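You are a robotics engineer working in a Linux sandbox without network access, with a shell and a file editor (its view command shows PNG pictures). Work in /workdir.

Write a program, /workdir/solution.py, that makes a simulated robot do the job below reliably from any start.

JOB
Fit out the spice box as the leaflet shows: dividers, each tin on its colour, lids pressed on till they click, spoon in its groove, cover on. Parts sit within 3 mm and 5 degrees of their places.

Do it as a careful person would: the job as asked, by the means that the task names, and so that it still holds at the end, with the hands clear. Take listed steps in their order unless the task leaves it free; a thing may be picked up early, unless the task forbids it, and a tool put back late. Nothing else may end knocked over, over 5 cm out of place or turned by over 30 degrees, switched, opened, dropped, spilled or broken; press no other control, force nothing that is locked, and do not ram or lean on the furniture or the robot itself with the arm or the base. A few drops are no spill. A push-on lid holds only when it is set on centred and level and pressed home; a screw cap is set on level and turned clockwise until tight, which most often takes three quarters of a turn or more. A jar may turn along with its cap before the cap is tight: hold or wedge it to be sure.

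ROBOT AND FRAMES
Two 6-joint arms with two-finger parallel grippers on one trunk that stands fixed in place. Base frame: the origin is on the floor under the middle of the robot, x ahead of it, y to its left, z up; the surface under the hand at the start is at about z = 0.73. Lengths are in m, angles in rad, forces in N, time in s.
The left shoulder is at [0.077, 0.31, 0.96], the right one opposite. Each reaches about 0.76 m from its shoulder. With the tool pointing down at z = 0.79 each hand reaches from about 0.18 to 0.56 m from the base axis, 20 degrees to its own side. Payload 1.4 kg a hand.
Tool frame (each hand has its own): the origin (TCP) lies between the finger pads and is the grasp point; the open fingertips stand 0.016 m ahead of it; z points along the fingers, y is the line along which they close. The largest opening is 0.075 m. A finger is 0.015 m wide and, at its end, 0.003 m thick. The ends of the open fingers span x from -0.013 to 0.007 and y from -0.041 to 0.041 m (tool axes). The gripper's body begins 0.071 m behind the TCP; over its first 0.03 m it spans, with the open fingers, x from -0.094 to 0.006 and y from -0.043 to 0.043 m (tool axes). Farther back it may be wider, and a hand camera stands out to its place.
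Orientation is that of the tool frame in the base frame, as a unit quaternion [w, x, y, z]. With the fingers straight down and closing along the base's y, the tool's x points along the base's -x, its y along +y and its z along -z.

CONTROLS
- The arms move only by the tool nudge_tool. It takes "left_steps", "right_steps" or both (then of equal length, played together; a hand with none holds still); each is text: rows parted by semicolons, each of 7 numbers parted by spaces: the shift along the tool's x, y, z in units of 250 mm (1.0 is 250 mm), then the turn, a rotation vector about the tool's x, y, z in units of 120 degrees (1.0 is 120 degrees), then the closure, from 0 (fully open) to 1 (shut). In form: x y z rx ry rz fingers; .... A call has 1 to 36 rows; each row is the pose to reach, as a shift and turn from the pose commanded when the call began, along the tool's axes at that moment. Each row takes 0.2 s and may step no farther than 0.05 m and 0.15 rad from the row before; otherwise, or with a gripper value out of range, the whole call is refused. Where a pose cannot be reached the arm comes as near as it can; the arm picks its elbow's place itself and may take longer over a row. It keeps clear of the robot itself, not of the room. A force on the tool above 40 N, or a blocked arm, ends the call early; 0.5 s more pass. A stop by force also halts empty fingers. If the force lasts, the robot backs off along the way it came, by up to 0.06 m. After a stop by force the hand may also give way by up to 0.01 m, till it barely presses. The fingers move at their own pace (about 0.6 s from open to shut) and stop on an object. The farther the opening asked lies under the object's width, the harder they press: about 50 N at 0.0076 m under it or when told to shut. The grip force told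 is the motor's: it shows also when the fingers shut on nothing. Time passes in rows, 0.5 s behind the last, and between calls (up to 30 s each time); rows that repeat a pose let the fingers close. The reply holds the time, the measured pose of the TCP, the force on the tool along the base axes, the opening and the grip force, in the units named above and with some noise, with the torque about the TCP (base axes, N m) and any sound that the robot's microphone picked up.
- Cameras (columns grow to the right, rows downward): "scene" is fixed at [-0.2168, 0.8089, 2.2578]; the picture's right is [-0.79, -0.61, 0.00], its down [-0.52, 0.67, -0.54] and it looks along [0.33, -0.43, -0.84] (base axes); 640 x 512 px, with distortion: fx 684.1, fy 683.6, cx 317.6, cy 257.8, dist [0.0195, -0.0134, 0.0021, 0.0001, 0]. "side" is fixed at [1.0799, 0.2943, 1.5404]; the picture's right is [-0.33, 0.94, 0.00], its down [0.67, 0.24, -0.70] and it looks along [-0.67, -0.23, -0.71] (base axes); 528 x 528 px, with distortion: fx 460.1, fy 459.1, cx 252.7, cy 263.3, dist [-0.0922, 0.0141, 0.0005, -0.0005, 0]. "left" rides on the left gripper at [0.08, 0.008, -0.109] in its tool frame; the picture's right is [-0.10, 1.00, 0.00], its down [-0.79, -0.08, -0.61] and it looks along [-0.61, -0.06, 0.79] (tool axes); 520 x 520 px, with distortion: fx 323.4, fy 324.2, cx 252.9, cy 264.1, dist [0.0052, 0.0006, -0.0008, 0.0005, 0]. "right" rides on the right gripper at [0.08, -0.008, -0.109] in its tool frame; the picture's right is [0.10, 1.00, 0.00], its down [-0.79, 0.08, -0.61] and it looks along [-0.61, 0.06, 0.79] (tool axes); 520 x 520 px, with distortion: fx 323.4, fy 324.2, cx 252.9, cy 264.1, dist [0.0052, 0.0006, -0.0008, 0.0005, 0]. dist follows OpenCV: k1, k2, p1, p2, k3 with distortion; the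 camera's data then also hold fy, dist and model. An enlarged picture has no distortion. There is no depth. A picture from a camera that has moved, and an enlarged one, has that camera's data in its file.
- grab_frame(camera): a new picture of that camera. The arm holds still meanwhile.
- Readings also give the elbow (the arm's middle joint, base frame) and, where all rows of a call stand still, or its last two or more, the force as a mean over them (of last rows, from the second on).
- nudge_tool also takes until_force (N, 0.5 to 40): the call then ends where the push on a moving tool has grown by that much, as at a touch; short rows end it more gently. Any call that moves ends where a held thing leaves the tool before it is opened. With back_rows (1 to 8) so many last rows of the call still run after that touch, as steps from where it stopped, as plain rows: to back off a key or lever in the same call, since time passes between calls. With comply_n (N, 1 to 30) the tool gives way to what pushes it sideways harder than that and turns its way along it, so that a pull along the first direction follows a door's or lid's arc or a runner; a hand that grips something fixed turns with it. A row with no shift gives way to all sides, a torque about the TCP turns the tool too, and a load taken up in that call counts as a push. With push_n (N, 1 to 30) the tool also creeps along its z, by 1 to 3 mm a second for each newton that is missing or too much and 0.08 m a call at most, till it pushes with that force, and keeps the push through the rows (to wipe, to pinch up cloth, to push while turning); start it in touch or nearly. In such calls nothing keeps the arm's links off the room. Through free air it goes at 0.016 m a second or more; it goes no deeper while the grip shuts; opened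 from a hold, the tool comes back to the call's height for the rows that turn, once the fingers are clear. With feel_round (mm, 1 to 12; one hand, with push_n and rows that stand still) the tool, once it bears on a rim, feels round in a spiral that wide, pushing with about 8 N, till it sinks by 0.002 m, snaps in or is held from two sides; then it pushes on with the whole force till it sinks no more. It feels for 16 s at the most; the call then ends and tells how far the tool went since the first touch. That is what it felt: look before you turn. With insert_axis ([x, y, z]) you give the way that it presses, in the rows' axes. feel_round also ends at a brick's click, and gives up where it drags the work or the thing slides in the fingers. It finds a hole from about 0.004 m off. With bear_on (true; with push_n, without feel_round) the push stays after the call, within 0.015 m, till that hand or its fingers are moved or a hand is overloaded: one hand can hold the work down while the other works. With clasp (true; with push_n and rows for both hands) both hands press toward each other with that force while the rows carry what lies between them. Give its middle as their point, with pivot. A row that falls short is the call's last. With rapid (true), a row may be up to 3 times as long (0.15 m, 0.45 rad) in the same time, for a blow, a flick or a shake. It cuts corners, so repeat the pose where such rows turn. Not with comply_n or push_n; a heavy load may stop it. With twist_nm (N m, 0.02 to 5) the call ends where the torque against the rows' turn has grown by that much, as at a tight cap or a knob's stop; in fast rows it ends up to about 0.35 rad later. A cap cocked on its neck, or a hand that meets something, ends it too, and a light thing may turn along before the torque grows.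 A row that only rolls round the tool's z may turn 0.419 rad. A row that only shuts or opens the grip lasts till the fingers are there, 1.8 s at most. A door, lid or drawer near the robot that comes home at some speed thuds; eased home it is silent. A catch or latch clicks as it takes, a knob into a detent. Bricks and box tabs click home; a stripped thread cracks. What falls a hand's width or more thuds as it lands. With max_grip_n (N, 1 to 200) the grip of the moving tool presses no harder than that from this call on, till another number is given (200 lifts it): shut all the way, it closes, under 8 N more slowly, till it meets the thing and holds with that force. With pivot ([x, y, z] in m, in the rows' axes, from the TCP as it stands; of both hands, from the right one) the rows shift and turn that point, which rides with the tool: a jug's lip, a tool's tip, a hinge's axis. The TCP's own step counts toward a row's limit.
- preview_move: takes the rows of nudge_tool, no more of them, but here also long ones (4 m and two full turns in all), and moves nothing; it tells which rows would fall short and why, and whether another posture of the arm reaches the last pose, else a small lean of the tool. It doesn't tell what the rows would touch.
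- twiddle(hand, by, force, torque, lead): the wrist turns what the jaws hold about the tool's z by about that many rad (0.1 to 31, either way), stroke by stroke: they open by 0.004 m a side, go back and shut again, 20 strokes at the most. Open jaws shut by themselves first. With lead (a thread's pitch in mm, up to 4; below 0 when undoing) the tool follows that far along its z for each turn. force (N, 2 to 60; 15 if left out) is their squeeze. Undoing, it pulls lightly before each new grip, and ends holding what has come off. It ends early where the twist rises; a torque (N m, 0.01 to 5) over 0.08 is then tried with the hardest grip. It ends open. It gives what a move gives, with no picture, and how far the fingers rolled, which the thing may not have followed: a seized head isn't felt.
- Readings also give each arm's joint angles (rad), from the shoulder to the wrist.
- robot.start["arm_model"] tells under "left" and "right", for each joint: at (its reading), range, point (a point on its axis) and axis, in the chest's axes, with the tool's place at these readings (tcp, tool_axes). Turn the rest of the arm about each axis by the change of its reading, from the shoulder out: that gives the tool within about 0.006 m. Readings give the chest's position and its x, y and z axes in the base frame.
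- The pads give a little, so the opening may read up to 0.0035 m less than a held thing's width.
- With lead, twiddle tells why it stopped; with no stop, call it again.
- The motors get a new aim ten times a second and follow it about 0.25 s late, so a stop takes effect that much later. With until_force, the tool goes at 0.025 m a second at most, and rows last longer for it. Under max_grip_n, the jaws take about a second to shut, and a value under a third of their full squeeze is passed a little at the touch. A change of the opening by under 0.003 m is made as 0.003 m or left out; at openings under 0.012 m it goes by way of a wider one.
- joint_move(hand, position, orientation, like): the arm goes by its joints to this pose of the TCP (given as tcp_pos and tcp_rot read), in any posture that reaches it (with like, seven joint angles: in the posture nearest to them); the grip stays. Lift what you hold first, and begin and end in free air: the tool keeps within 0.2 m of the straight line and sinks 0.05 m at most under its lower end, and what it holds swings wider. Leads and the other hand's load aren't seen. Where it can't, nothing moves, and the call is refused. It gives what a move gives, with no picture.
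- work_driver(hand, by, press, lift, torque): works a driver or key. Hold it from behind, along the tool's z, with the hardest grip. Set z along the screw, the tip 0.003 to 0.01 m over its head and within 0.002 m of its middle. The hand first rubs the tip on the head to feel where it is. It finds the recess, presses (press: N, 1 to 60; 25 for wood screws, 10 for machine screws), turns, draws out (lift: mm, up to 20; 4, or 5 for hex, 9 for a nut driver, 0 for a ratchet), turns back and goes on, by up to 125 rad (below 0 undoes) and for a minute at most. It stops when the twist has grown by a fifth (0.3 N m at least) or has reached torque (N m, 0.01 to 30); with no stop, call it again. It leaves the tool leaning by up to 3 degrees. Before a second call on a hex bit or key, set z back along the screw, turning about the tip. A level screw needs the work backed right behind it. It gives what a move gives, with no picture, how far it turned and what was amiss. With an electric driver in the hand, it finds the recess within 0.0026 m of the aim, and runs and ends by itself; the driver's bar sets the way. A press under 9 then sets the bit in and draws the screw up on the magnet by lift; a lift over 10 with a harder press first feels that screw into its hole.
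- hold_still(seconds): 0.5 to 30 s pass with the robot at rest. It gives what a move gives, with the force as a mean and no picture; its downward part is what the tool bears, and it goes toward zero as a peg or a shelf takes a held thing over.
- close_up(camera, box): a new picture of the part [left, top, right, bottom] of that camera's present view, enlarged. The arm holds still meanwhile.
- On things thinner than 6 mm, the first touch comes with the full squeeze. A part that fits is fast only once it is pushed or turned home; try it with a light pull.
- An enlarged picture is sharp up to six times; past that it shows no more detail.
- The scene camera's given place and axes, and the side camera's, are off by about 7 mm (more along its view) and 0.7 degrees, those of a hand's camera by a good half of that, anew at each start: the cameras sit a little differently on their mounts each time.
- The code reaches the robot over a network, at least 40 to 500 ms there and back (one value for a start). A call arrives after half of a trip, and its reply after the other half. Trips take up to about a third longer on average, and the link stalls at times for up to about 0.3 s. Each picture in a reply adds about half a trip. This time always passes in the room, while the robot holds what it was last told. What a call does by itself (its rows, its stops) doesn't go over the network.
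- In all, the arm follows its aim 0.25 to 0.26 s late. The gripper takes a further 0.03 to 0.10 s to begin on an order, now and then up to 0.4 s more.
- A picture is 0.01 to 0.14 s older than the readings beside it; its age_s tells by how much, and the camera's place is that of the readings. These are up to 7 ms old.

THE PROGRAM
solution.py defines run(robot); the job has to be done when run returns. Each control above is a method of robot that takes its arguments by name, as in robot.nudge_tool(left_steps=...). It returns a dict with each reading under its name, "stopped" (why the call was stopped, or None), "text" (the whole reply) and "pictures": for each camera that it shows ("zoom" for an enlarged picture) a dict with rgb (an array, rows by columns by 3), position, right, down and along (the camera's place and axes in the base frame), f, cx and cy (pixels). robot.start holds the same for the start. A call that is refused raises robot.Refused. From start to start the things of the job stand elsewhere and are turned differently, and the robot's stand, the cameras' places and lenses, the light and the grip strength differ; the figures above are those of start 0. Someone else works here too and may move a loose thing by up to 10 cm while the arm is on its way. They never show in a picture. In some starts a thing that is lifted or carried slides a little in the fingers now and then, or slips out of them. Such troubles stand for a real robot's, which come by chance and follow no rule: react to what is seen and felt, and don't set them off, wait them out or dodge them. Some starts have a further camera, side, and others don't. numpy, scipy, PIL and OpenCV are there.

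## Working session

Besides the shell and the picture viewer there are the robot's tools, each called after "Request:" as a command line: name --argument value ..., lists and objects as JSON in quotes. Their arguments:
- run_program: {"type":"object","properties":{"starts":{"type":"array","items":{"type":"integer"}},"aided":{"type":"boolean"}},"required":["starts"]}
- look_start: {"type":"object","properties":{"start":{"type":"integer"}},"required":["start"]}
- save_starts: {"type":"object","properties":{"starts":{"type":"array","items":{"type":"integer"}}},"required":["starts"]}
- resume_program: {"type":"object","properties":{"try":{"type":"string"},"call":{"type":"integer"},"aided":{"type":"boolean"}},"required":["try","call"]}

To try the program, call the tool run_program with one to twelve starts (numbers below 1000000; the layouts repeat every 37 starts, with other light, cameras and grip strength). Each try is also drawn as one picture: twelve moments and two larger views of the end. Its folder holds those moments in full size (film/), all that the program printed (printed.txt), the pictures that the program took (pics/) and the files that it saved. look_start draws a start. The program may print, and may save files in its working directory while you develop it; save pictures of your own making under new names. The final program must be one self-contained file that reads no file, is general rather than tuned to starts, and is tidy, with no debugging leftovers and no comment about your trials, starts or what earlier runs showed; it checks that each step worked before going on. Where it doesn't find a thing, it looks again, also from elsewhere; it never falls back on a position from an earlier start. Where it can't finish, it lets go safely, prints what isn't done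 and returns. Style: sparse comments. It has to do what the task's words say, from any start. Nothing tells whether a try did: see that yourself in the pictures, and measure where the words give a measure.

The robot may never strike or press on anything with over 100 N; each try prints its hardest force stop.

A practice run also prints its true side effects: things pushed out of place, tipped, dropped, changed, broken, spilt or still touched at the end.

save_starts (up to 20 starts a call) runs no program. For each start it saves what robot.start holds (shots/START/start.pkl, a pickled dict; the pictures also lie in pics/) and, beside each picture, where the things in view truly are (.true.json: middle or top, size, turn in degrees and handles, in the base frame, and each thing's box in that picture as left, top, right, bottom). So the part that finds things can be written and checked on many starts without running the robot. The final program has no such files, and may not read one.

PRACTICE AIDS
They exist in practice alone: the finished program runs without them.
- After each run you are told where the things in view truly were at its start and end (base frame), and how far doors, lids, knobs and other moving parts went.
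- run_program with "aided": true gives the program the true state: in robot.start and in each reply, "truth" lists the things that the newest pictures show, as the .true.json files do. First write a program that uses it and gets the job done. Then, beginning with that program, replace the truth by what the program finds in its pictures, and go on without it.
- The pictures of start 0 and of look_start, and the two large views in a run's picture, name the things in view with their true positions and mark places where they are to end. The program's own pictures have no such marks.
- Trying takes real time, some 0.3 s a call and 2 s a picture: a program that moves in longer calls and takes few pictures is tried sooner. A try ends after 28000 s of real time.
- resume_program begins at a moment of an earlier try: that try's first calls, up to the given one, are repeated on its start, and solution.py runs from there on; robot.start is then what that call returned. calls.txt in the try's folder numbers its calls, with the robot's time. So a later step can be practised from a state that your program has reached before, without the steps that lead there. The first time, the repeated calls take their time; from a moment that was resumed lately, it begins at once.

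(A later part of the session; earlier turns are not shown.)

```bash
cd /workdir && ls && wc -l src/*.py && cat solution.py && cat devkit.py
```

```text
__pycache__
ck
dev0.py
dev1.py
devkit.py
dry.py
dv.py
off.py
pics
py
runs
shots
solution.py
src
start0
tmp
  207 src/arm.py
   57 src/calib.py
  130 src/core.py
   99 src/find.py
  187 src/fit.py
   73 src/grasps.py
  324 src/job.py
   77 src/kin.py
   40 src/plan0.py
  164 src/shapes.py
  119 src/things.py
   52 src/tones.py
 1529 total
import sys; sys.path.insert(0,'/workdir')
from devkit import *
from job import *
@harness
def run(R):
    J=begin(R)
    for i,(thing,base,seat) in enumerate(J.steps()):
        if not thing.done:
            J.bring(thing,base,seat); checkpoint(J,str(i))
    for a in J.arms: J.park(a)
import sys; sys.path.insert(0,'/workdir'); sys.path.insert(0,'/workdir/src')
import pickle, time
class Rec:
    """logs every call"""
    def __init__(s,robot):
        s._r=robot; s.base=0; s.start=robot.start; s.Refused=robot.Refused
        s.log=[('start',{},{k:v for k,v in robot.start.items() if k!='pictures'},0)]; s.t0=time.time()
    def __getattr__(s,name):
        def f(**k):
            r=getattr(s._r,name)(**k)
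            s.log.append((name,k,{a:b for a,b in r.items() if a!='pictures'},time.time()-s.t0)); return r
        return f
    def save(s): pickle.dump(s.log,open('log.pkl','wb'))
import os, glob, traceback, numpy as np
np.set_printoptions(precision=1,suppress=True,linewidth=170)
def key(r): return '_'.join('%.4f'%v for v in [r['t']/100,*r['left_tcp_pos'],*r['right_tcp_pos']])
def checkpoint(job,name):
    """pickle the job with the number of calls made so far"""
    R=job.link.robot
    if R.log[-1][0] in('grab_frame','close_up'): job.link.call('hold_still',seconds=.5)
    job.link.robot=None; last=job.link.last; job.link.last={k:v for k,v in last.items() if k not in('pictures','truth')}
    n=len(R.log)-1+R.base; os.makedirs('/workdir/ck',exist_ok=True)
    pickle.dump((job,n,name),open(f'/workdir/ck/{key(last)}.pkl','wb')); job.link.robot=R; job.link.last=last
    print(f'{name}@{n}',end=' ')
def restore(R):
    if R.start['t']==0: return None
    vec=lambda k:np.array(k.split('_'),float); me=vec(key(R.start))
    f=min(glob.glob('/workdir/ck/*.pkl'),key=lambda f:np.linalg.norm(vec(os.path.basename(f)[:-4])-me)); print('restored, off by %.4f'%np.linalg.norm(vec(os.path.basename(f)[:-4])-me))
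    job,R.base,name=pickle.load(open(f,'rb')); job.link.robot=R; job.link.last=R.start; job.stage=name; return job
def mm(d): return ' '.join(f'{v:.1f}' for v in np.r_[np.asarray(d[:3])*1e3,np.degrees(d[3:])])
def harness(f):
    def run(robot):
        R=Rec(robot)
        try: f(R)
        except Exception: print('\n'.join(traceback.format_exc().splitlines()[-7:]))
        finally: R.save()
    return run
def refresh(J):
    """take shapes, grasps and the like from the current code"""
    import job
    class S: start=J.start0; Refused=Exception
    N=job.Job(S())
    for a,b in zip(J.world.things,N.world.things):
        for k,v in b.__dict__.items():
            if k not in('T','done','riders','home') or k not in a.__dict__: a.__dict__[k]=v
    for a,b in [(J,N),(J.world,N.world),*zip(J.arms,N.arms)]:
        for k,v in b.__dict__.items(): a.__dict__.setdefault(k,v)
def begin(R):
    import job
    J=restore(R)
    if J is None:
        J=job.Job(R); J.start0={k:v for k,v in R.start.items() if k not in('pictures','truth')}; J.survey(); checkpoint(J,'S')
    else: refresh(J)
    return J
```

```bash
cd /workdir && cat src/job.py
```

```text
from calib import *  #dev
from grasps import *  #dev
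from plan0 import *  #dev
from devkit import mm  #dev

SAFE = TABLE + 0.17
RELAY = 1.2
SEATS = [flat(0, 0), flat(0.03, 0, 0, np.pi / 2), flat(-0.03, 0, 0, np.pi / 2)]
SPOON_SEAT = flat(0, -0.079, 0.012)
COVER_SEAT = flat(0, -0.01825, 0.02)
LID_SEAT = flat(0, 0, 0.035)


def note(*words):  #dev
    print(*words, file=open("notes.txt", "a"))  #dev


class Job:
    def __init__(self, robot):
        self.link = Link(robot)
        self.arms = [Arm(self.link, name) for name in ("left", "right")]
        self.world = world = World()
        for thing, half in zip(world.dividers, (0.09, 0.06, 0.06)):
            thing.kind, thing.grasps, thing.symmetry = "divider", divider_grasps(half), turns(2)
        for thing in world.tins.values():
            thing.kind, thing.grasps, thing.symmetry = "tin", tin_grasps(), turns(24)
        for thing in world.lids:
            thing.kind, thing.grasps, thing.symmetry = "lid", lid_grasps(), turns(24)
        world.spoon.kind, world.spoon.grasps, world.spoon.symmetry = "spoon", spoon_grasps(), turns(1)
        world.cover.kind, world.cover.grasps, world.cover.symmetry = "cover", cover_grasps(), turns(2)
        self.bare = np.zeros((0, 2))

    def survey(self):
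        world, views, sightings = self.world, [], []

        def look(arm):
            view = arm.look()
            views.append(view)
            fit = sight_box(view)
            if fit:
                sightings.append((view, inv(view.T) @ fit.T, fit.info))
            return view

        def adjust():
            view, seen, _ = max(sightings, key=lambda s: s[2][2, 2])
            T = view.T @ seen
            world.box.put(calibrate(self.arms, sightings, flat(*T[:2, 3], TABLE + FLOOR, yaw_of(T)))[0])
            for view in views:
                view.arm.place(view)

        for arm in self.arms:
            find_mount(arm, [look(arm)])
            arm.closure = 1.0
            for pose in SURVEY[arm.name]:
                arm.move(survey_pose(arm, *pose), rest=3)
                look(arm)
            adjust()
            arm.closure, own = 0.0, []
            for T in calibration_poses(arm, world.box.T[:3, 3], 4):
                arm.move(T, rest=3)
                own.append(look(arm))
            find_mount(arm, own)
            self.park(arm)
        adjust()
        world.find_room(views)
        plan = Plan(views)
        for thing in [world.cover, world.rack, *sorted(world.tins.values(), key=lambda t: "black" in t.name),
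                      *world.lids, world.spoon]:
            thing.sure = world.locate(thing, plan)
        note("survey", [f"{t.name[:3]}{t.sure * 100:.0f}" for t in world.things if hasattr(t, "sure")])  #dev
        self.bare = plan.bare()

    def park(self, arm):
        if np.linalg.norm(arm.true(arm.aim)[:3, 3] - park_pose(arm)[:3, 3]) > 0.02:
            self.travel(arm, park_pose(arm))

    def travel(self, arm, T):
        """To T by way of the safe height."""
        start = arm.true(arm.aim)
        stops = [start]
        if np.linalg.norm(T[:2, 3] - start[:2, 3]) > 0.04 or np.linalg.norm(untwist(inv(start) @ T)[3:]) > 0.3:
            stops += [arm.nearest(raised(P, SAFE - P[2, 3])) for P in (start, T) if P[2, 3] < SAFE]
        path = []
        for A, B in zip(stops, stops[1:] + [T]):
            path += arm.route(A, B)
        reply = arm.follow(path + [T] * 2)
        if reply["stopped"]:
            raise Trouble(reply["stopped"])
        arm.sync()

    def trips(self, thing, source, target):
        return [Trip(arm, thing, efforts(self.world, arm, thing, source, False),
                     efforts(self.world, arm, thing, target, True)) for arm in self.arms]

    def plan(self, thing, goal):
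        """The next trip: to the goal, or to a spot on the table from where that is easier."""
        world = self.world
        picks = [efforts(world, arm, thing, thing.T, False) for arm in self.arms]
        places = [efforts(world, arm, thing, goal, True) for arm in self.arms]

        def best(sources, targets):
            return min((Trip(arm, thing, a, b) for arm, a, b in zip(self.arms, sources, targets)), key=lambda t: t.cost)

        trip = best(picks, places)
        trip.final, total = True, trip.cost
        if total > RELAY + 0.2 and thing.kind != "divider":
            for spot in self.spots(thing):
                first = best(picks, [efforts(world, arm, thing, spot, True) for arm in self.arms])
                second = best([efforts(world, arm, thing, spot, False) for arm in self.arms], places)
                if RELAY + first.cost + second.cost < total:
                    trip, trip.final, total = first, False, RELAY + first.cost + second.cost
        if not np.isfinite(total):
            raise Trouble(f"the {thing.name} is out of reach")
        return trip

    def spots(self, thing):
        """Free places on the table where a thing can be put down, handy for both arms."""
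        world, size = self.world, 0.06 if thing.kind == "spoon" else thing.radius
        xy = lattice((0.2, -0.25), (0.55, 0.45), 0.01)
        bare = cKDTree(self.bare)
        xy = xy[[bare.query(p + disc(size + 0.006, 0.008))[0].max() < 0.005 for p in xy]]
        xy = xy[world.distance(np.column_stack([xy, np.full(len(xy), TABLE + 0.004)]), world.others(thing)) > size + 0.02]
        chosen = []
        for wish in ((0.33, 0.0), (0.36, -0.08), (0.33, 0.12), (0.42, 0.0)) if len(xy) else ():
            p = xy[np.argmin(np.linalg.norm(xy - wish, axis=1))]
            if all(np.linalg.norm(p - c) > 0.02 for c in chosen):
                chosen.append(p)
        return [flat(*p, TABLE, yaw) for p in chosen for yaw in (turns(6) if thing.kind == "spoon" else [0])]

    def pick(self, trip):
        world, arm, thing, grasp = self.world, trip.arm, trip.thing, trip.grasp
        for other in self.arms:
            if other is not arm:
                self.park(other)
        T = trip.source @ grasp.T
        height = max(0.03, TABLE + 0.075 - T[2, 3])
        arm.closure = 1 - grasp.wide / OPEN
        self.travel(arm, arm.nearest(raised(T, height)))
        view, turn = arm.look(), inv(thing.T) @ trip.source
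        if thing.kind == "divider":
            fit = world.fit(world.rack, world.rack.T, view)
            world.rack.put(fit.T)
            note(" rack", round(fit.support, 2), fit.count)  #dev
            fit = Fit([view], thing.shape, thing.T, [0.002, 0.001, 0.0005, 0.003, 0.002, 0.005],
                      world.around(thing, thing.T), reach=(0.002, 0.001))
        else:
            fit = world.fit(thing, thing.T, view)
        note(" seen", round(fit.support, 2), fit.count, mm(untwist(inv(thing.T) @ fit.T)))  #dev
        if fit.support < 0.45:
            raise Trouble(f"the {thing.name} is not where it was")
        thing.put(fit.T)
        stance = thing.T @ turn
        T = flat(*stance[:3, 3], yaw_of(stance)) @ grasp.T
        arm.descend(T, height - 0.008)
        n = len(self.link.robot.log)  #dev
        miss = arm.trim(T, [0, 0, 0.01], 0.0008, 0.0015)
        note(" trim", len(self.link.robot.log) - n, mm(miss))  #dev
        trip.held = inv(arm.pose()) @ stance
        arm.grip(0)
        note(" grip", arm.reading("opening"), arm.reading("grip_force"))  #dev
        if abs(arm.reading("opening") + 0.001 - grasp.width) > 0.0035:
            raise Trouble(f"the {thing.name} was missed")
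        trip.held[1, 3] = 0
        if thing in world.tins.values() or thing in world.lids:
            self.bare = np.vstack([self.bare, disc(0.035, 0.004) + thing.T[:2, 3]])
        world.rack.riders = [r for r in world.rack.riders if r[0] is not thing]
        thing.T = None
        arm.slide(UP * 0.02, 0.005)

    def in_hand(self, trip, view):
        """Measure how the thing sits in the fingers."""
        thing = trip.thing
        side = np.abs(trip.held[1, :2])
        sigma = np.r_[0.003 - 0.0025 * side, 0.003, 0.004 + 0.03 * side, 0.004]
        fit = Fit([view], thing.shape, view.tool @ trip.held, sigma, reach=(0.003, 0.0015, 0.0008), faint=0.03)
        note(" in hand", round(fit.support, 2), fit.count, mm(untwist(trip.grasp.T @ inv(view.tool) @ fit.T)))  #dev
        trip.held = inv(view.tool) @ fit.T
        return fit.T

    def see_box(self, view, *hiding):
        box = self.world.box
        fit = Fit([view], box.shape, box.T, [0.01, 0.01, 0.003, 0.005, 0.005, 0.05],
                  self.world.around(box, box.T) + [(t.shape, t.T) for t in self.world.others() if t.done] + list(hiding),
                  [0.008, 0.008, 0, 0, 0, 0.04])
        note(" box", round(fit.support, 2), fit.count, mm(untwist(inv(box.T) @ fit.T)))  #dev
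        if fit.support < 0.5:
            raise Trouble("the box is not where it was")
        box.put(fit.T)

    def bring(self, thing, base, seat):
        """Carry a thing to its seat on another one."""
        world = self.world
        while True:
            trip = self.plan(thing, base.T @ seat)
            arm = trip.arm
            note(thing.name, arm.name, "final" if trip.final else "relay", "cost %.2f lean %.0f" % (trip.cost, np.degrees(trip.grasp.lean)), "t", self.link.last["t"], "call", len(self.link.robot.log))  #dev
            seat = inv(base.T) @ trip.target if trip.final else seat
            self.pick(trip)
            if trip.final:
                break
            self.put_down(trip)
        getattr(self, "set_" + thing.kind)(trip, base, seat)
        thing.done = True

    def hover(self, trip, target, height, aside=0.0):
        """Hold the thing over its target and look at it."""
        T = raised(target @ inv(trip.held), height)
        self.travel(trip.arm, trip.arm.nearest(frame(-aside * unit(T[:3, 0] * [1, 1, 0])) @ T))
        view = trip.arm.look()
        return view, self.in_hand(trip, view)

    def touch_down(self, trip, target, height):
        arm, T, foot = trip.arm, target @ inv(trip.held), trip.held[:3, 3]
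        arm.descend(raised(T, -0.002), height)
        if apply(arm.pose(), foot)[2] > target[2, 3] + 0.0005:
            arm.slide(-UP * 0.002)
        n = len(self.link.robot.log)  #dev
        note(" down", mm(np.r_[apply(T, foot) - apply(arm.pose(), foot), 0]), arm.reading("wrist_force"))  #dev
        miss = arm.trim(T, foot, 0.0008)
        note(" trim", len(self.link.robot.log) - n, mm(miss))  #dev

    def let_go(self, trip, height=0.035):
        arm = trip.arm
        trip.thing.put(arm.pose() @ trip.held)
        arm.grip(trip.grasp.loose)
        arm.slide(UP * height, 0.008)
        arm.sync()

    def put_down(self, trip):
        self.hover(trip, trip.target, 0.055)
        self.touch_down(trip, trip.target, 0.03)
        self.let_go(trip)
        trip.thing.put(flat(*trip.thing.T[:2, 3], TABLE, yaw_of(trip.thing.T)))

    def set_divider(self, trip, box, seat):
        arm, thing = trip.arm, trip.thing
        view, T = self.hover(trip, box.T @ seat, 0.05)
        self.see_box(view, (thing.shape, T))
        for attempt in range(5):
            goal, foot = box.T @ seat @ inv(trip.held), trip.held[:3, 3]
            arm.descend(raised(goal, 0.032), 0.008)
            view = arm.look()
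            self.see_box(view, (thing.shape, self.in_hand(trip, view)))
            goal, foot = box.T @ seat @ inv(trip.held), trip.held[:3, 3]
            n = len(self.link.robot.log)  #dev
            miss = arm.trim(raised(goal, 0.031), foot, 0.0005)
            note(" trim", len(self.link.robot.log) - n, mm(miss))  #dev
            for depth in (0.02, 0.009, -0.002):
                drop = arm.true(arm.aim)[2, 3] - goal[2, 3] - depth
                path = arm.line(-UP * drop, 0.001)
                arm.send(arm.shaken(path, np.full(len(path), 1.5 + 0.5 * attempt)) + path[-1:])
                left = untwist(inv(box.T @ seat) @ arm.pose() @ trip.held)
                note(" sink", depth, mm(left), arm.reading("wrist_force"))  #dev
                if left[2] > depth + 0.0055:
                    break
            else:
                break
            arm.slide(UP * (0.036 - depth))
        else:
            raise Trouble(f"the {thing.name} does not go into its slots")
        self.let_go(trip)
        box.riders.append((thing, seat))
        thing.put(box.T @ seat)

    def set_tin(self, trip, box, seat):
        arm, thing = trip.arm, trip.thing
        view, T = self.hover(trip, box.T @ seat, 0.06)
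        self.see_box(view, (thing.shape, T))
        self.touch_down(trip, box.T @ seat, 0.045)
        self.let_go(trip, 0.04)
        view = arm.look()
        self.see_box(view, (thing.shape, thing.T))
        fit = self.world.fit(thing, box.T @ seat, view, 0.004)
        note(" placed", round(fit.support, 2), fit.count, mm(untwist(inv(box.T @ seat) @ fit.T)))  #dev
        box.riders.append((thing, flat(*(inv(box.T) @ fit.T)[:2, 3])))
        box.put(box.T)

    def set_lid(self, trip, tin, seat):
        world, arm, thing = self.world, trip.arm, trip.thing
        view, T = self.hover(trip, tin.T @ seat, 0.045, 0.03)
        self.see_box(view, (thing.shape, T))
        fit = Fit([view], tin.shape, tin.T, [0.003, 0.003, 0.001, 0.002, 0.002, 0.001],
                  world.around(tin, tin.T) + [(world.box.shape, world.box.T), (thing.shape, T)])
        note(" tin", round(fit.support, 2), fit.count, mm(untwist(inv(tin.T) @ fit.T)))  #dev
        target = fit.T @ seat
        goal, foot = target @ inv(trip.held), trip.held[:3, 3]
        arm.descend(raised(goal, 0.01), 0.028)
        n = len(self.link.robot.log)  #dev
        miss = arm.trim(raised(goal, 0.01), foot, 0.0005)
        note(" trim", len(self.link.robot.log) - n, mm(miss))  #dev
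        arm.slide(-UP * 0.008, 0.002)
        note(" on", mm(untwist(inv(target) @ arm.pose() @ trip.held)), arm.reading("wrist_force"))  #dev
        for force in (12, 22, 30):
            reply = arm.send([arm.aim] * 8, push_n=force, insert_axis=(-arm.aim[2, :3]).tolist())
            note(" push", force, mm(untwist(inv(target) @ arm.pose() @ trip.held)), arm.reading("wrist_force"), reply["stopped"], [(k, v) for k, v in reply.items() if not k.startswith(("left", "right", "chest", "text", "truth", "pict", "stop"))])  #dev
            if "click" in reply["text"]:
                break
        self.let_go(trip)
        tin.riders.append((thing, seat))
        tin.put(tin.T)

    def set_spoon(self, trip, box, seat):
        view, T = self.hover(trip, box.T @ seat, 0.075)
        self.see_box(view, (trip.thing.shape, T))
        self.touch_down(trip, box.T @ seat, 0.06)
        self.let_go(trip, 0.065)
        trip.arm.look()

    def set_cover(self, trip, box, seat):
        self.hover(trip, box.T @ seat, 0.065)
        self.touch_down(trip, box.T @ seat, 0.06)
        self.let_go(trip, 0.04)
        trip.arm.look()

    def steps(self):
        world = self.world
        for thing, seat in zip(world.dividers, SEATS):
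            yield thing, world.box, seat
        for colour, thing in world.tins.items():
            yield thing, world.box, flat(*SPOTS[colour])
        for thing, tin in zip(world.lids, world.tins.values()):
            yield thing, tin, LID_SEAT
        yield world.spoon, world.box, SPOON_SEAT
        yield world.cover, world.box, COVER_SEAT
```

```bash
cd /workdir && cat src/arm.py src/grasps.py
```

```text
from kin import *  #dev
from shapes import *  #dev

OPEN = 0.075
ROW = np.array([0.25] * 3 + [np.radians(120)] * 3)
MASSES = np.array([0, 1.4, 0.98, 0.46, 0.35, 0.7])
# Errors of an arm: six joint zeros, the give of four joints under load, and the place and tilt of its foot.
ERROR_MEAN = np.r_[np.radians([0, 0.26, -0.77, 0.3, 0, 0, 0.05, 0.13, 0.54, 1]), 0.002, -0.001, -0.0027, 0, -0.0145]
ERROR_SPREAD = np.r_[np.radians([0.5, 0.25, 0.3, 2.5, 2, 2.5, 0.02, 0.07, 0.1, 0.2]), 0.012, 0.004, 0.002, 0.004, 0.006]
# How far each joint may rest from its aim, held by friction.
PLAY = np.radians([0.15, 0.25, 0.3, 0.48, 0.5, 0.53])


class Trouble(Exception):
    pass


def raised(T, height):
    return frame(UP * height) @ T


class Link:
    """The robot, with its latest readings."""

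    def __init__(self, robot):
        self.robot, self.last = robot, robot.start

    def call(self, control, **arguments):
        try:
            reply = getattr(self.robot, control)(**arguments)
        except self.robot.Refused as refusal:
            raise Trouble(f"{control} was refused: {refusal}")
        if "left_tcp_pos" in reply:
            self.last = reply
        return reply


class Arm:
    """One arm. Poses are true poses of the TCP unless they are called told."""

    def __init__(self, link, name):
        self.link, self.name = link, name
        self.chain = Chain(link.last, name)
        self.mount = MOUNT[name]
        self.errors = ERROR_MEAN.copy()
        self.aim, self.unsure = self.told(), False
        self.closure = float(np.clip(1 - self.reading("opening") / OPEN, 0, 1))

    def reading(self, what):
        return self.link.last[f"{self.name}_{what}"]

    def told(self):
        return frame(self.reading("tcp_pos"), from_quat(self.reading("tcp_rot")))

    def sensitivity(self, told):
        """The tool's shift and turn, in base axes, for each of the arm's errors."""
        q = self.chain.joints(told)
        P, A, T = self.chain.axes(q)
        centres = np.array([P[0], (P[1] + P[2]) / 2, (P[2] + P[3]) / 2, (P[3] + P[4]) / 2, P[5],
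                            apply(T, [-0.03, 0, -0.11])])
        torque = [A[i] @ np.cross(MASSES[i:] @ (centres[i:] - P[i]), -9.81 * UP) for i in range(1, 5)]
        J = np.vstack([np.cross(A, T[:3, 3] - P).T, A.T])
        tilt = np.vstack([np.cross(np.eye(3)[:2], T[:3, 3] - P[0]).T, np.eye(3)[:, :2]])
        return q, np.hstack([J, J[:, 1:5] * torque, np.eye(6)[:, :3], tilt]), np.array(torque)

    def true(self, told):
        q, _, torque = self.sensitivity(told)
        e, foot = self.errors, frame(self.chain.point[0])
        bent = q + e[:6] + np.r_[0, e[6:10] * torque, 0]
        return foot @ twist(np.r_[e[10:], 0]) @ inv(foot) @ self.chain.fk(bent) @ inv(self.chain.fk(q)) @ told

    def order(self, T):
        told = T
        for _ in range(3):
            told = told @ inv(self.true(told)) @ T
        return told

    def pose(self):
        return self.true(self.told())

    def slack(self, T):
        foot = frame(self.chain.point[0])
        q = self.chain.joints(foot @ inv(foot @ twist(np.r_[self.errors[10:], 0])) @ T)
        return min(self.chain.slack(q - self.errors[:6]), self.chain.slack(q) + 0.05)

    def reaches(self, T, margin=0.06):
        return self.slack(T) > margin

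    def nearest(self, T):
        """T, drawn in toward the shoulder or pushed out as far as it takes to reach it."""
        out = np.r_[unit(T[:2, 3] - self.chain.base), 0]
        for shift in np.r_[0, np.outer(np.arange(0.005, 0.2, 0.005), [-1, 1]).ravel()]:
            if self.reaches(frame(out * shift) @ T):
                return frame(out * shift) @ T
        return None

    def route(self, A, B, step=0.035):
        """Poses from A to B that turn about the vertical as far as they can, so that a load stays upright."""
        w, _, _, z = to_quat(B[:3, :3] @ A[:3, :3].T)
        turn = wrap(2 * np.arctan2(z, w))
        for turn in (turn, turn - 2 * np.pi * np.sign(turn)):
            rest = rotvec(A[:3, :3].T @ rot(-UP * turn) @ B[:3, :3])
            n = int(max(np.linalg.norm(B[:3, 3] - A[:3, 3]) / step, (abs(turn) + np.linalg.norm(rest)) / 0.13)) + 1
            path = [frame(A[:3, 3] + (B[:3, 3] - A[:3, 3]) * s, rot(UP * turn * s) @ A[:3, :3] @ rot(rest * s))
                    for s in np.arange(1, n) / n]
            path = [T if self.reaches(T, 0.02) else self.nearest(T) for T in path]
            if all(T is not None for T in path):
                return path + [B]
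        return None

    def send(self, aims, **options):
        """Play told poses as rows; the reply is that of the last call or of the one that stopped."""
        rows = [self.aim]
        for T in aims:
            d = untwist(inv(rows[-1]) @ T)
            n = int(max(np.linalg.norm(d[:3]) / 0.045, np.linalg.norm(d[3:]) / 0.145)) + 1
            rows += [rows[-1] @ twist(d * k / n) for k in range(1, n + 1)]
        for first in range(1, len(rows), 36):
            part = rows[first:first + 36]
            text = "; ".join(" ".join(f"{v:.5f}" for v in [*untwist(inv(self.aim) @ T) / ROW, self.closure])
                             for T in part)
            reply = self.link.call("nudge_tool", **{f"{self.name}_steps": text}, **options)
            self.aim = part[-1]
            if reply["stopped"] or "out of reach" in reply["text"] or "push_n" in options:
                self.aim, self.unsure = self.told(), True
                break
        return reply

    def follow(self, path, **options):
        return self.send([self.order(T) for T in path], **options)

    def move(self, T, step=0.035, rest=2, **options):
        path = self.route(self.true(self.aim), T, step)
        if path is None:
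            raise Trouble(f"the {self.name} arm finds no way")
        return self.follow(path + [T] * rest, **options)

    def sync(self):
        """In free air, give the aim anew where a stop or a push has left it unknown."""
        if self.unsure:
            self.link.call("joint_move", hand=self.name, position=self.aim[:3, 3].tolist(),
                           orientation=to_quat(self.aim[:3, :3]), like=self.reading("joint angles"))
            self.unsure = False

    def shaken(self, aims, sizes):
        """Told poses with every joint swung to and fro by so many times its play."""
        swing = PLAY * [1, 0.6, -0.6, 1, 1, 1]
        return [self.chain.fk(self.chain.joints(T) + swing * size * (-1) ** (k // 2))
                for k, (T, size) in enumerate(zip(aims, sizes))]

    def line(self, shift, step):
        n = int(np.linalg.norm(shift) / step) + 1
        return [frame(shift * k / n) @ self.aim for k in range(1, n + 1)]

    def slide(self, shift, step=0.004, **options):
        return self.send(self.line(np.asarray(shift, float), step), **options)

    def descend(self, T, height):
        """Come down on T from this height, with the joints freed of their friction and their lag made up for."""
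        top = self.nearest(raised(T, height))
        lag = frame(0.0016 * np.r_[unit(T[:2, 3] - self.chain.base), 0])
        path = [self.order(P) for P in self.route(self.true(self.aim), top, 0.015)]
        path += self.shaken([path[-1]] * 9, np.linspace(2.5, 0, 9))
        return self.send(path + [self.order(lag @ P) for P in self.route(top, T, 0.005)])

    def trim(self, T, point=(0, 0, 0), level=0.0007, upright=np.inf, tries=6):
        """Bring a point of the tool to where T has it: sideways by the light wrist joints, in height by the shoulder."""
        last = np.zeros(6)
        for attempt in range(tries + 1):
            now = self.pose()
            miss = np.r_[apply(T, point) - apply(now, point), rotvec(T[:3, :3] @ now[:3, :3].T)[2]]
            high = abs(miss[2]) > upright
            if attempt == tries or (np.hypot(*miss[:2]) < level and abs(miss[3]) < 6 * level and not high):
                return miss
            q, aim = np.array(self.reading("joint angles"))[JOINTS], self.chain.joints(self.aim)
            J = self.chain.jacobian(q)
            J[:3] += np.cross(J[3:].T, now[:3, :3] @ point).T
            rows, joints = ([0, 1, 2, 3], [1, 3, 4, 5]) if high else ([0, 1, 3], [3, 4, 5])
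            turn = np.zeros(6)
            turn[joints] = np.clip(np.linalg.solve(J[[0, 1, 2, 5]][np.ix_(rows, joints)], miss[rows]), -0.03, 0.03)
            way = np.sign(turn) * (np.abs(turn) > 0.001)
            ahead = np.where(way == last, np.clip(way * (aim - q), 0.8 * PLAY, 2 * PLAY), 0.8 * PLAY)
            goal, last = np.where(way != 0, q + turn + way * ahead, aim), np.where(way != 0, way, last)
            self.send([self.chain.fk(aim + (goal - aim) * s) for s in (0.6, 1)])

    def grip(self, opening, **options):
        self.closure = float(np.clip(1 - opening / OPEN, 0, 1))
        return self.send([self.aim] * 2, **options)

    def look(self, box=None):
        if box is None:
            view = View(self.link.call("grab_frame", camera=self.name)["pictures"][self.name])
        else:
            view = View(self.link.call("close_up", camera=self.name, box=box)["pictures"]["zoom"])
        view.arm, view.opening = self, self.reading("opening")
        self.place(view)
        return view

    def place(self, view):
        """Give a view its true pose and mark what the gripper hides."""
        view.tool = self.true(view.told @ inv(MOUNT[self.name]))
        view.T = view.tool @ self.mount
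        view.blocked[:] = 0
        for part in gripper_parts(view.opening):
            hull = cv2.convexHull(np.clip(view.pixels(apply(inv(self.mount), part)), -1e4, 1e4).astype(np.int32))
            cv2.fillConvexPoly(view.blocked, hull, 1)
            cv2.polylines(view.blocked, [hull], True, 1, int(view.f[0] / 50))
from arm import *  #dev
from things import *  #dev

LEANS = np.radians(np.arange(-25, 56, 5))


class Grasp:
    """The tool's pose in a thing's frame, with the fingertips' lowest corner at the height `foot`."""

    def __init__(self, x, foot, yaw, lean, width, wide, cost=0.0):
        R, pinch = pointing(yaw, lean), 0.0105
        height = foot + (0.0157 - pinch) * np.cos(lean) + 0.0055 * abs(np.sin(lean))
        self.T = frame([x, 0, height] - R @ [0, 0, pinch], R)
        self.lean, self.width, self.wide = lean, width, wide
        self.loose = width + 0.008
        self.cost = cost + 4 * lean ** 2 + 30 * max(abs(lean) - 0.45, 0) ** 2


def divider_grasps(half):
    best = 0.072 - half
    return [Grasp(x, 0.013, 0, lean, 0.005, 0.019, 25 * abs(x - best) + 4 * lean ** 2)
            for x in best + np.arange(-0.05, 0.021, 0.01) if abs(x) < 0.7 * half for lean in LEANS[1:-4]]


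def tin_grasps():
    return [Grasp(0, 0.0305, 0, lean, 0.047, 0.066) for lean in LEANS]


def lid_grasps():
    return [Grasp(0, 0.0112, 0, lean, 0.0143, 0.032) for lean in LEANS]


def spoon_grasps():
    return [Grasp(x, 0, yaw, lean, 0.006, 0.022, 20 * abs(x - 0.005))
            for x in (-0.015, -0.005, 0.005, 0.015) for yaw in turns(2) for lean in LEANS[:-3]]


def cover_grasps():
    return [Grasp(0, 0.0555, yaw, lean, 0.0224, 0.045, 4 * lean ** 2) for yaw in turns(18) for lean in LEANS[2:-4]]


def strain(arm, T):
    """What speaks against the posture that holds the tool at T; infinite where it is out of reach."""
    slack = arm.slack(T)
    if slack > 0.05:
        slack = min(slack, arm.slack(raised(T, 0.03)) + 0.02)
    return np.inf if slack < 0.05 else 40 * max(0.22 - slack, 0) ** 2 + 0.05 * arm.chain.joints(T)[5] ** 2


def efforts(world, arm, thing, T, placing):
    """For each grasp of a thing at T: the least cost, and which of the thing's like poses has it."""
    stances, found = [T @ flat(0, 0, 0, yaw) for yaw in thing.symmetry], []
    for grasp in thing.grasps:
        P, room = hand_points(grasp.loose if placing else grasp.wide)
        best = (np.inf, None)
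        for cost, k in sorted((strain(arm, S @ grasp.T), k) for k, S in enumerate(stances)):
            if cost >= best[0]:
                break
            gap = world.clearance(apply(stances[k] @ grasp.T, P), room, thing)
            cost += 150 * max(0.005 - gap, 0) if gap > 0.001 else np.inf
            best = min(best, (cost, stances[k]), key=lambda b: b[0])
        found.append(best)
    return found


class Trip:
    """The cheapest way for one arm to carry a thing from one pose to another, given the efforts at both."""

    def __init__(self, arm, thing, picks, places):
        costs = [g.cost + a[0] + b[0] for g, a, b in zip(thing.grasps, picks, places)]
        k = int(np.argmin(costs))
        self.arm, self.thing, self.cost, self.grasp = arm, thing, costs[k], thing.grasps[k]
        self.source, self.target = picks[k][1], places[k][1]
```

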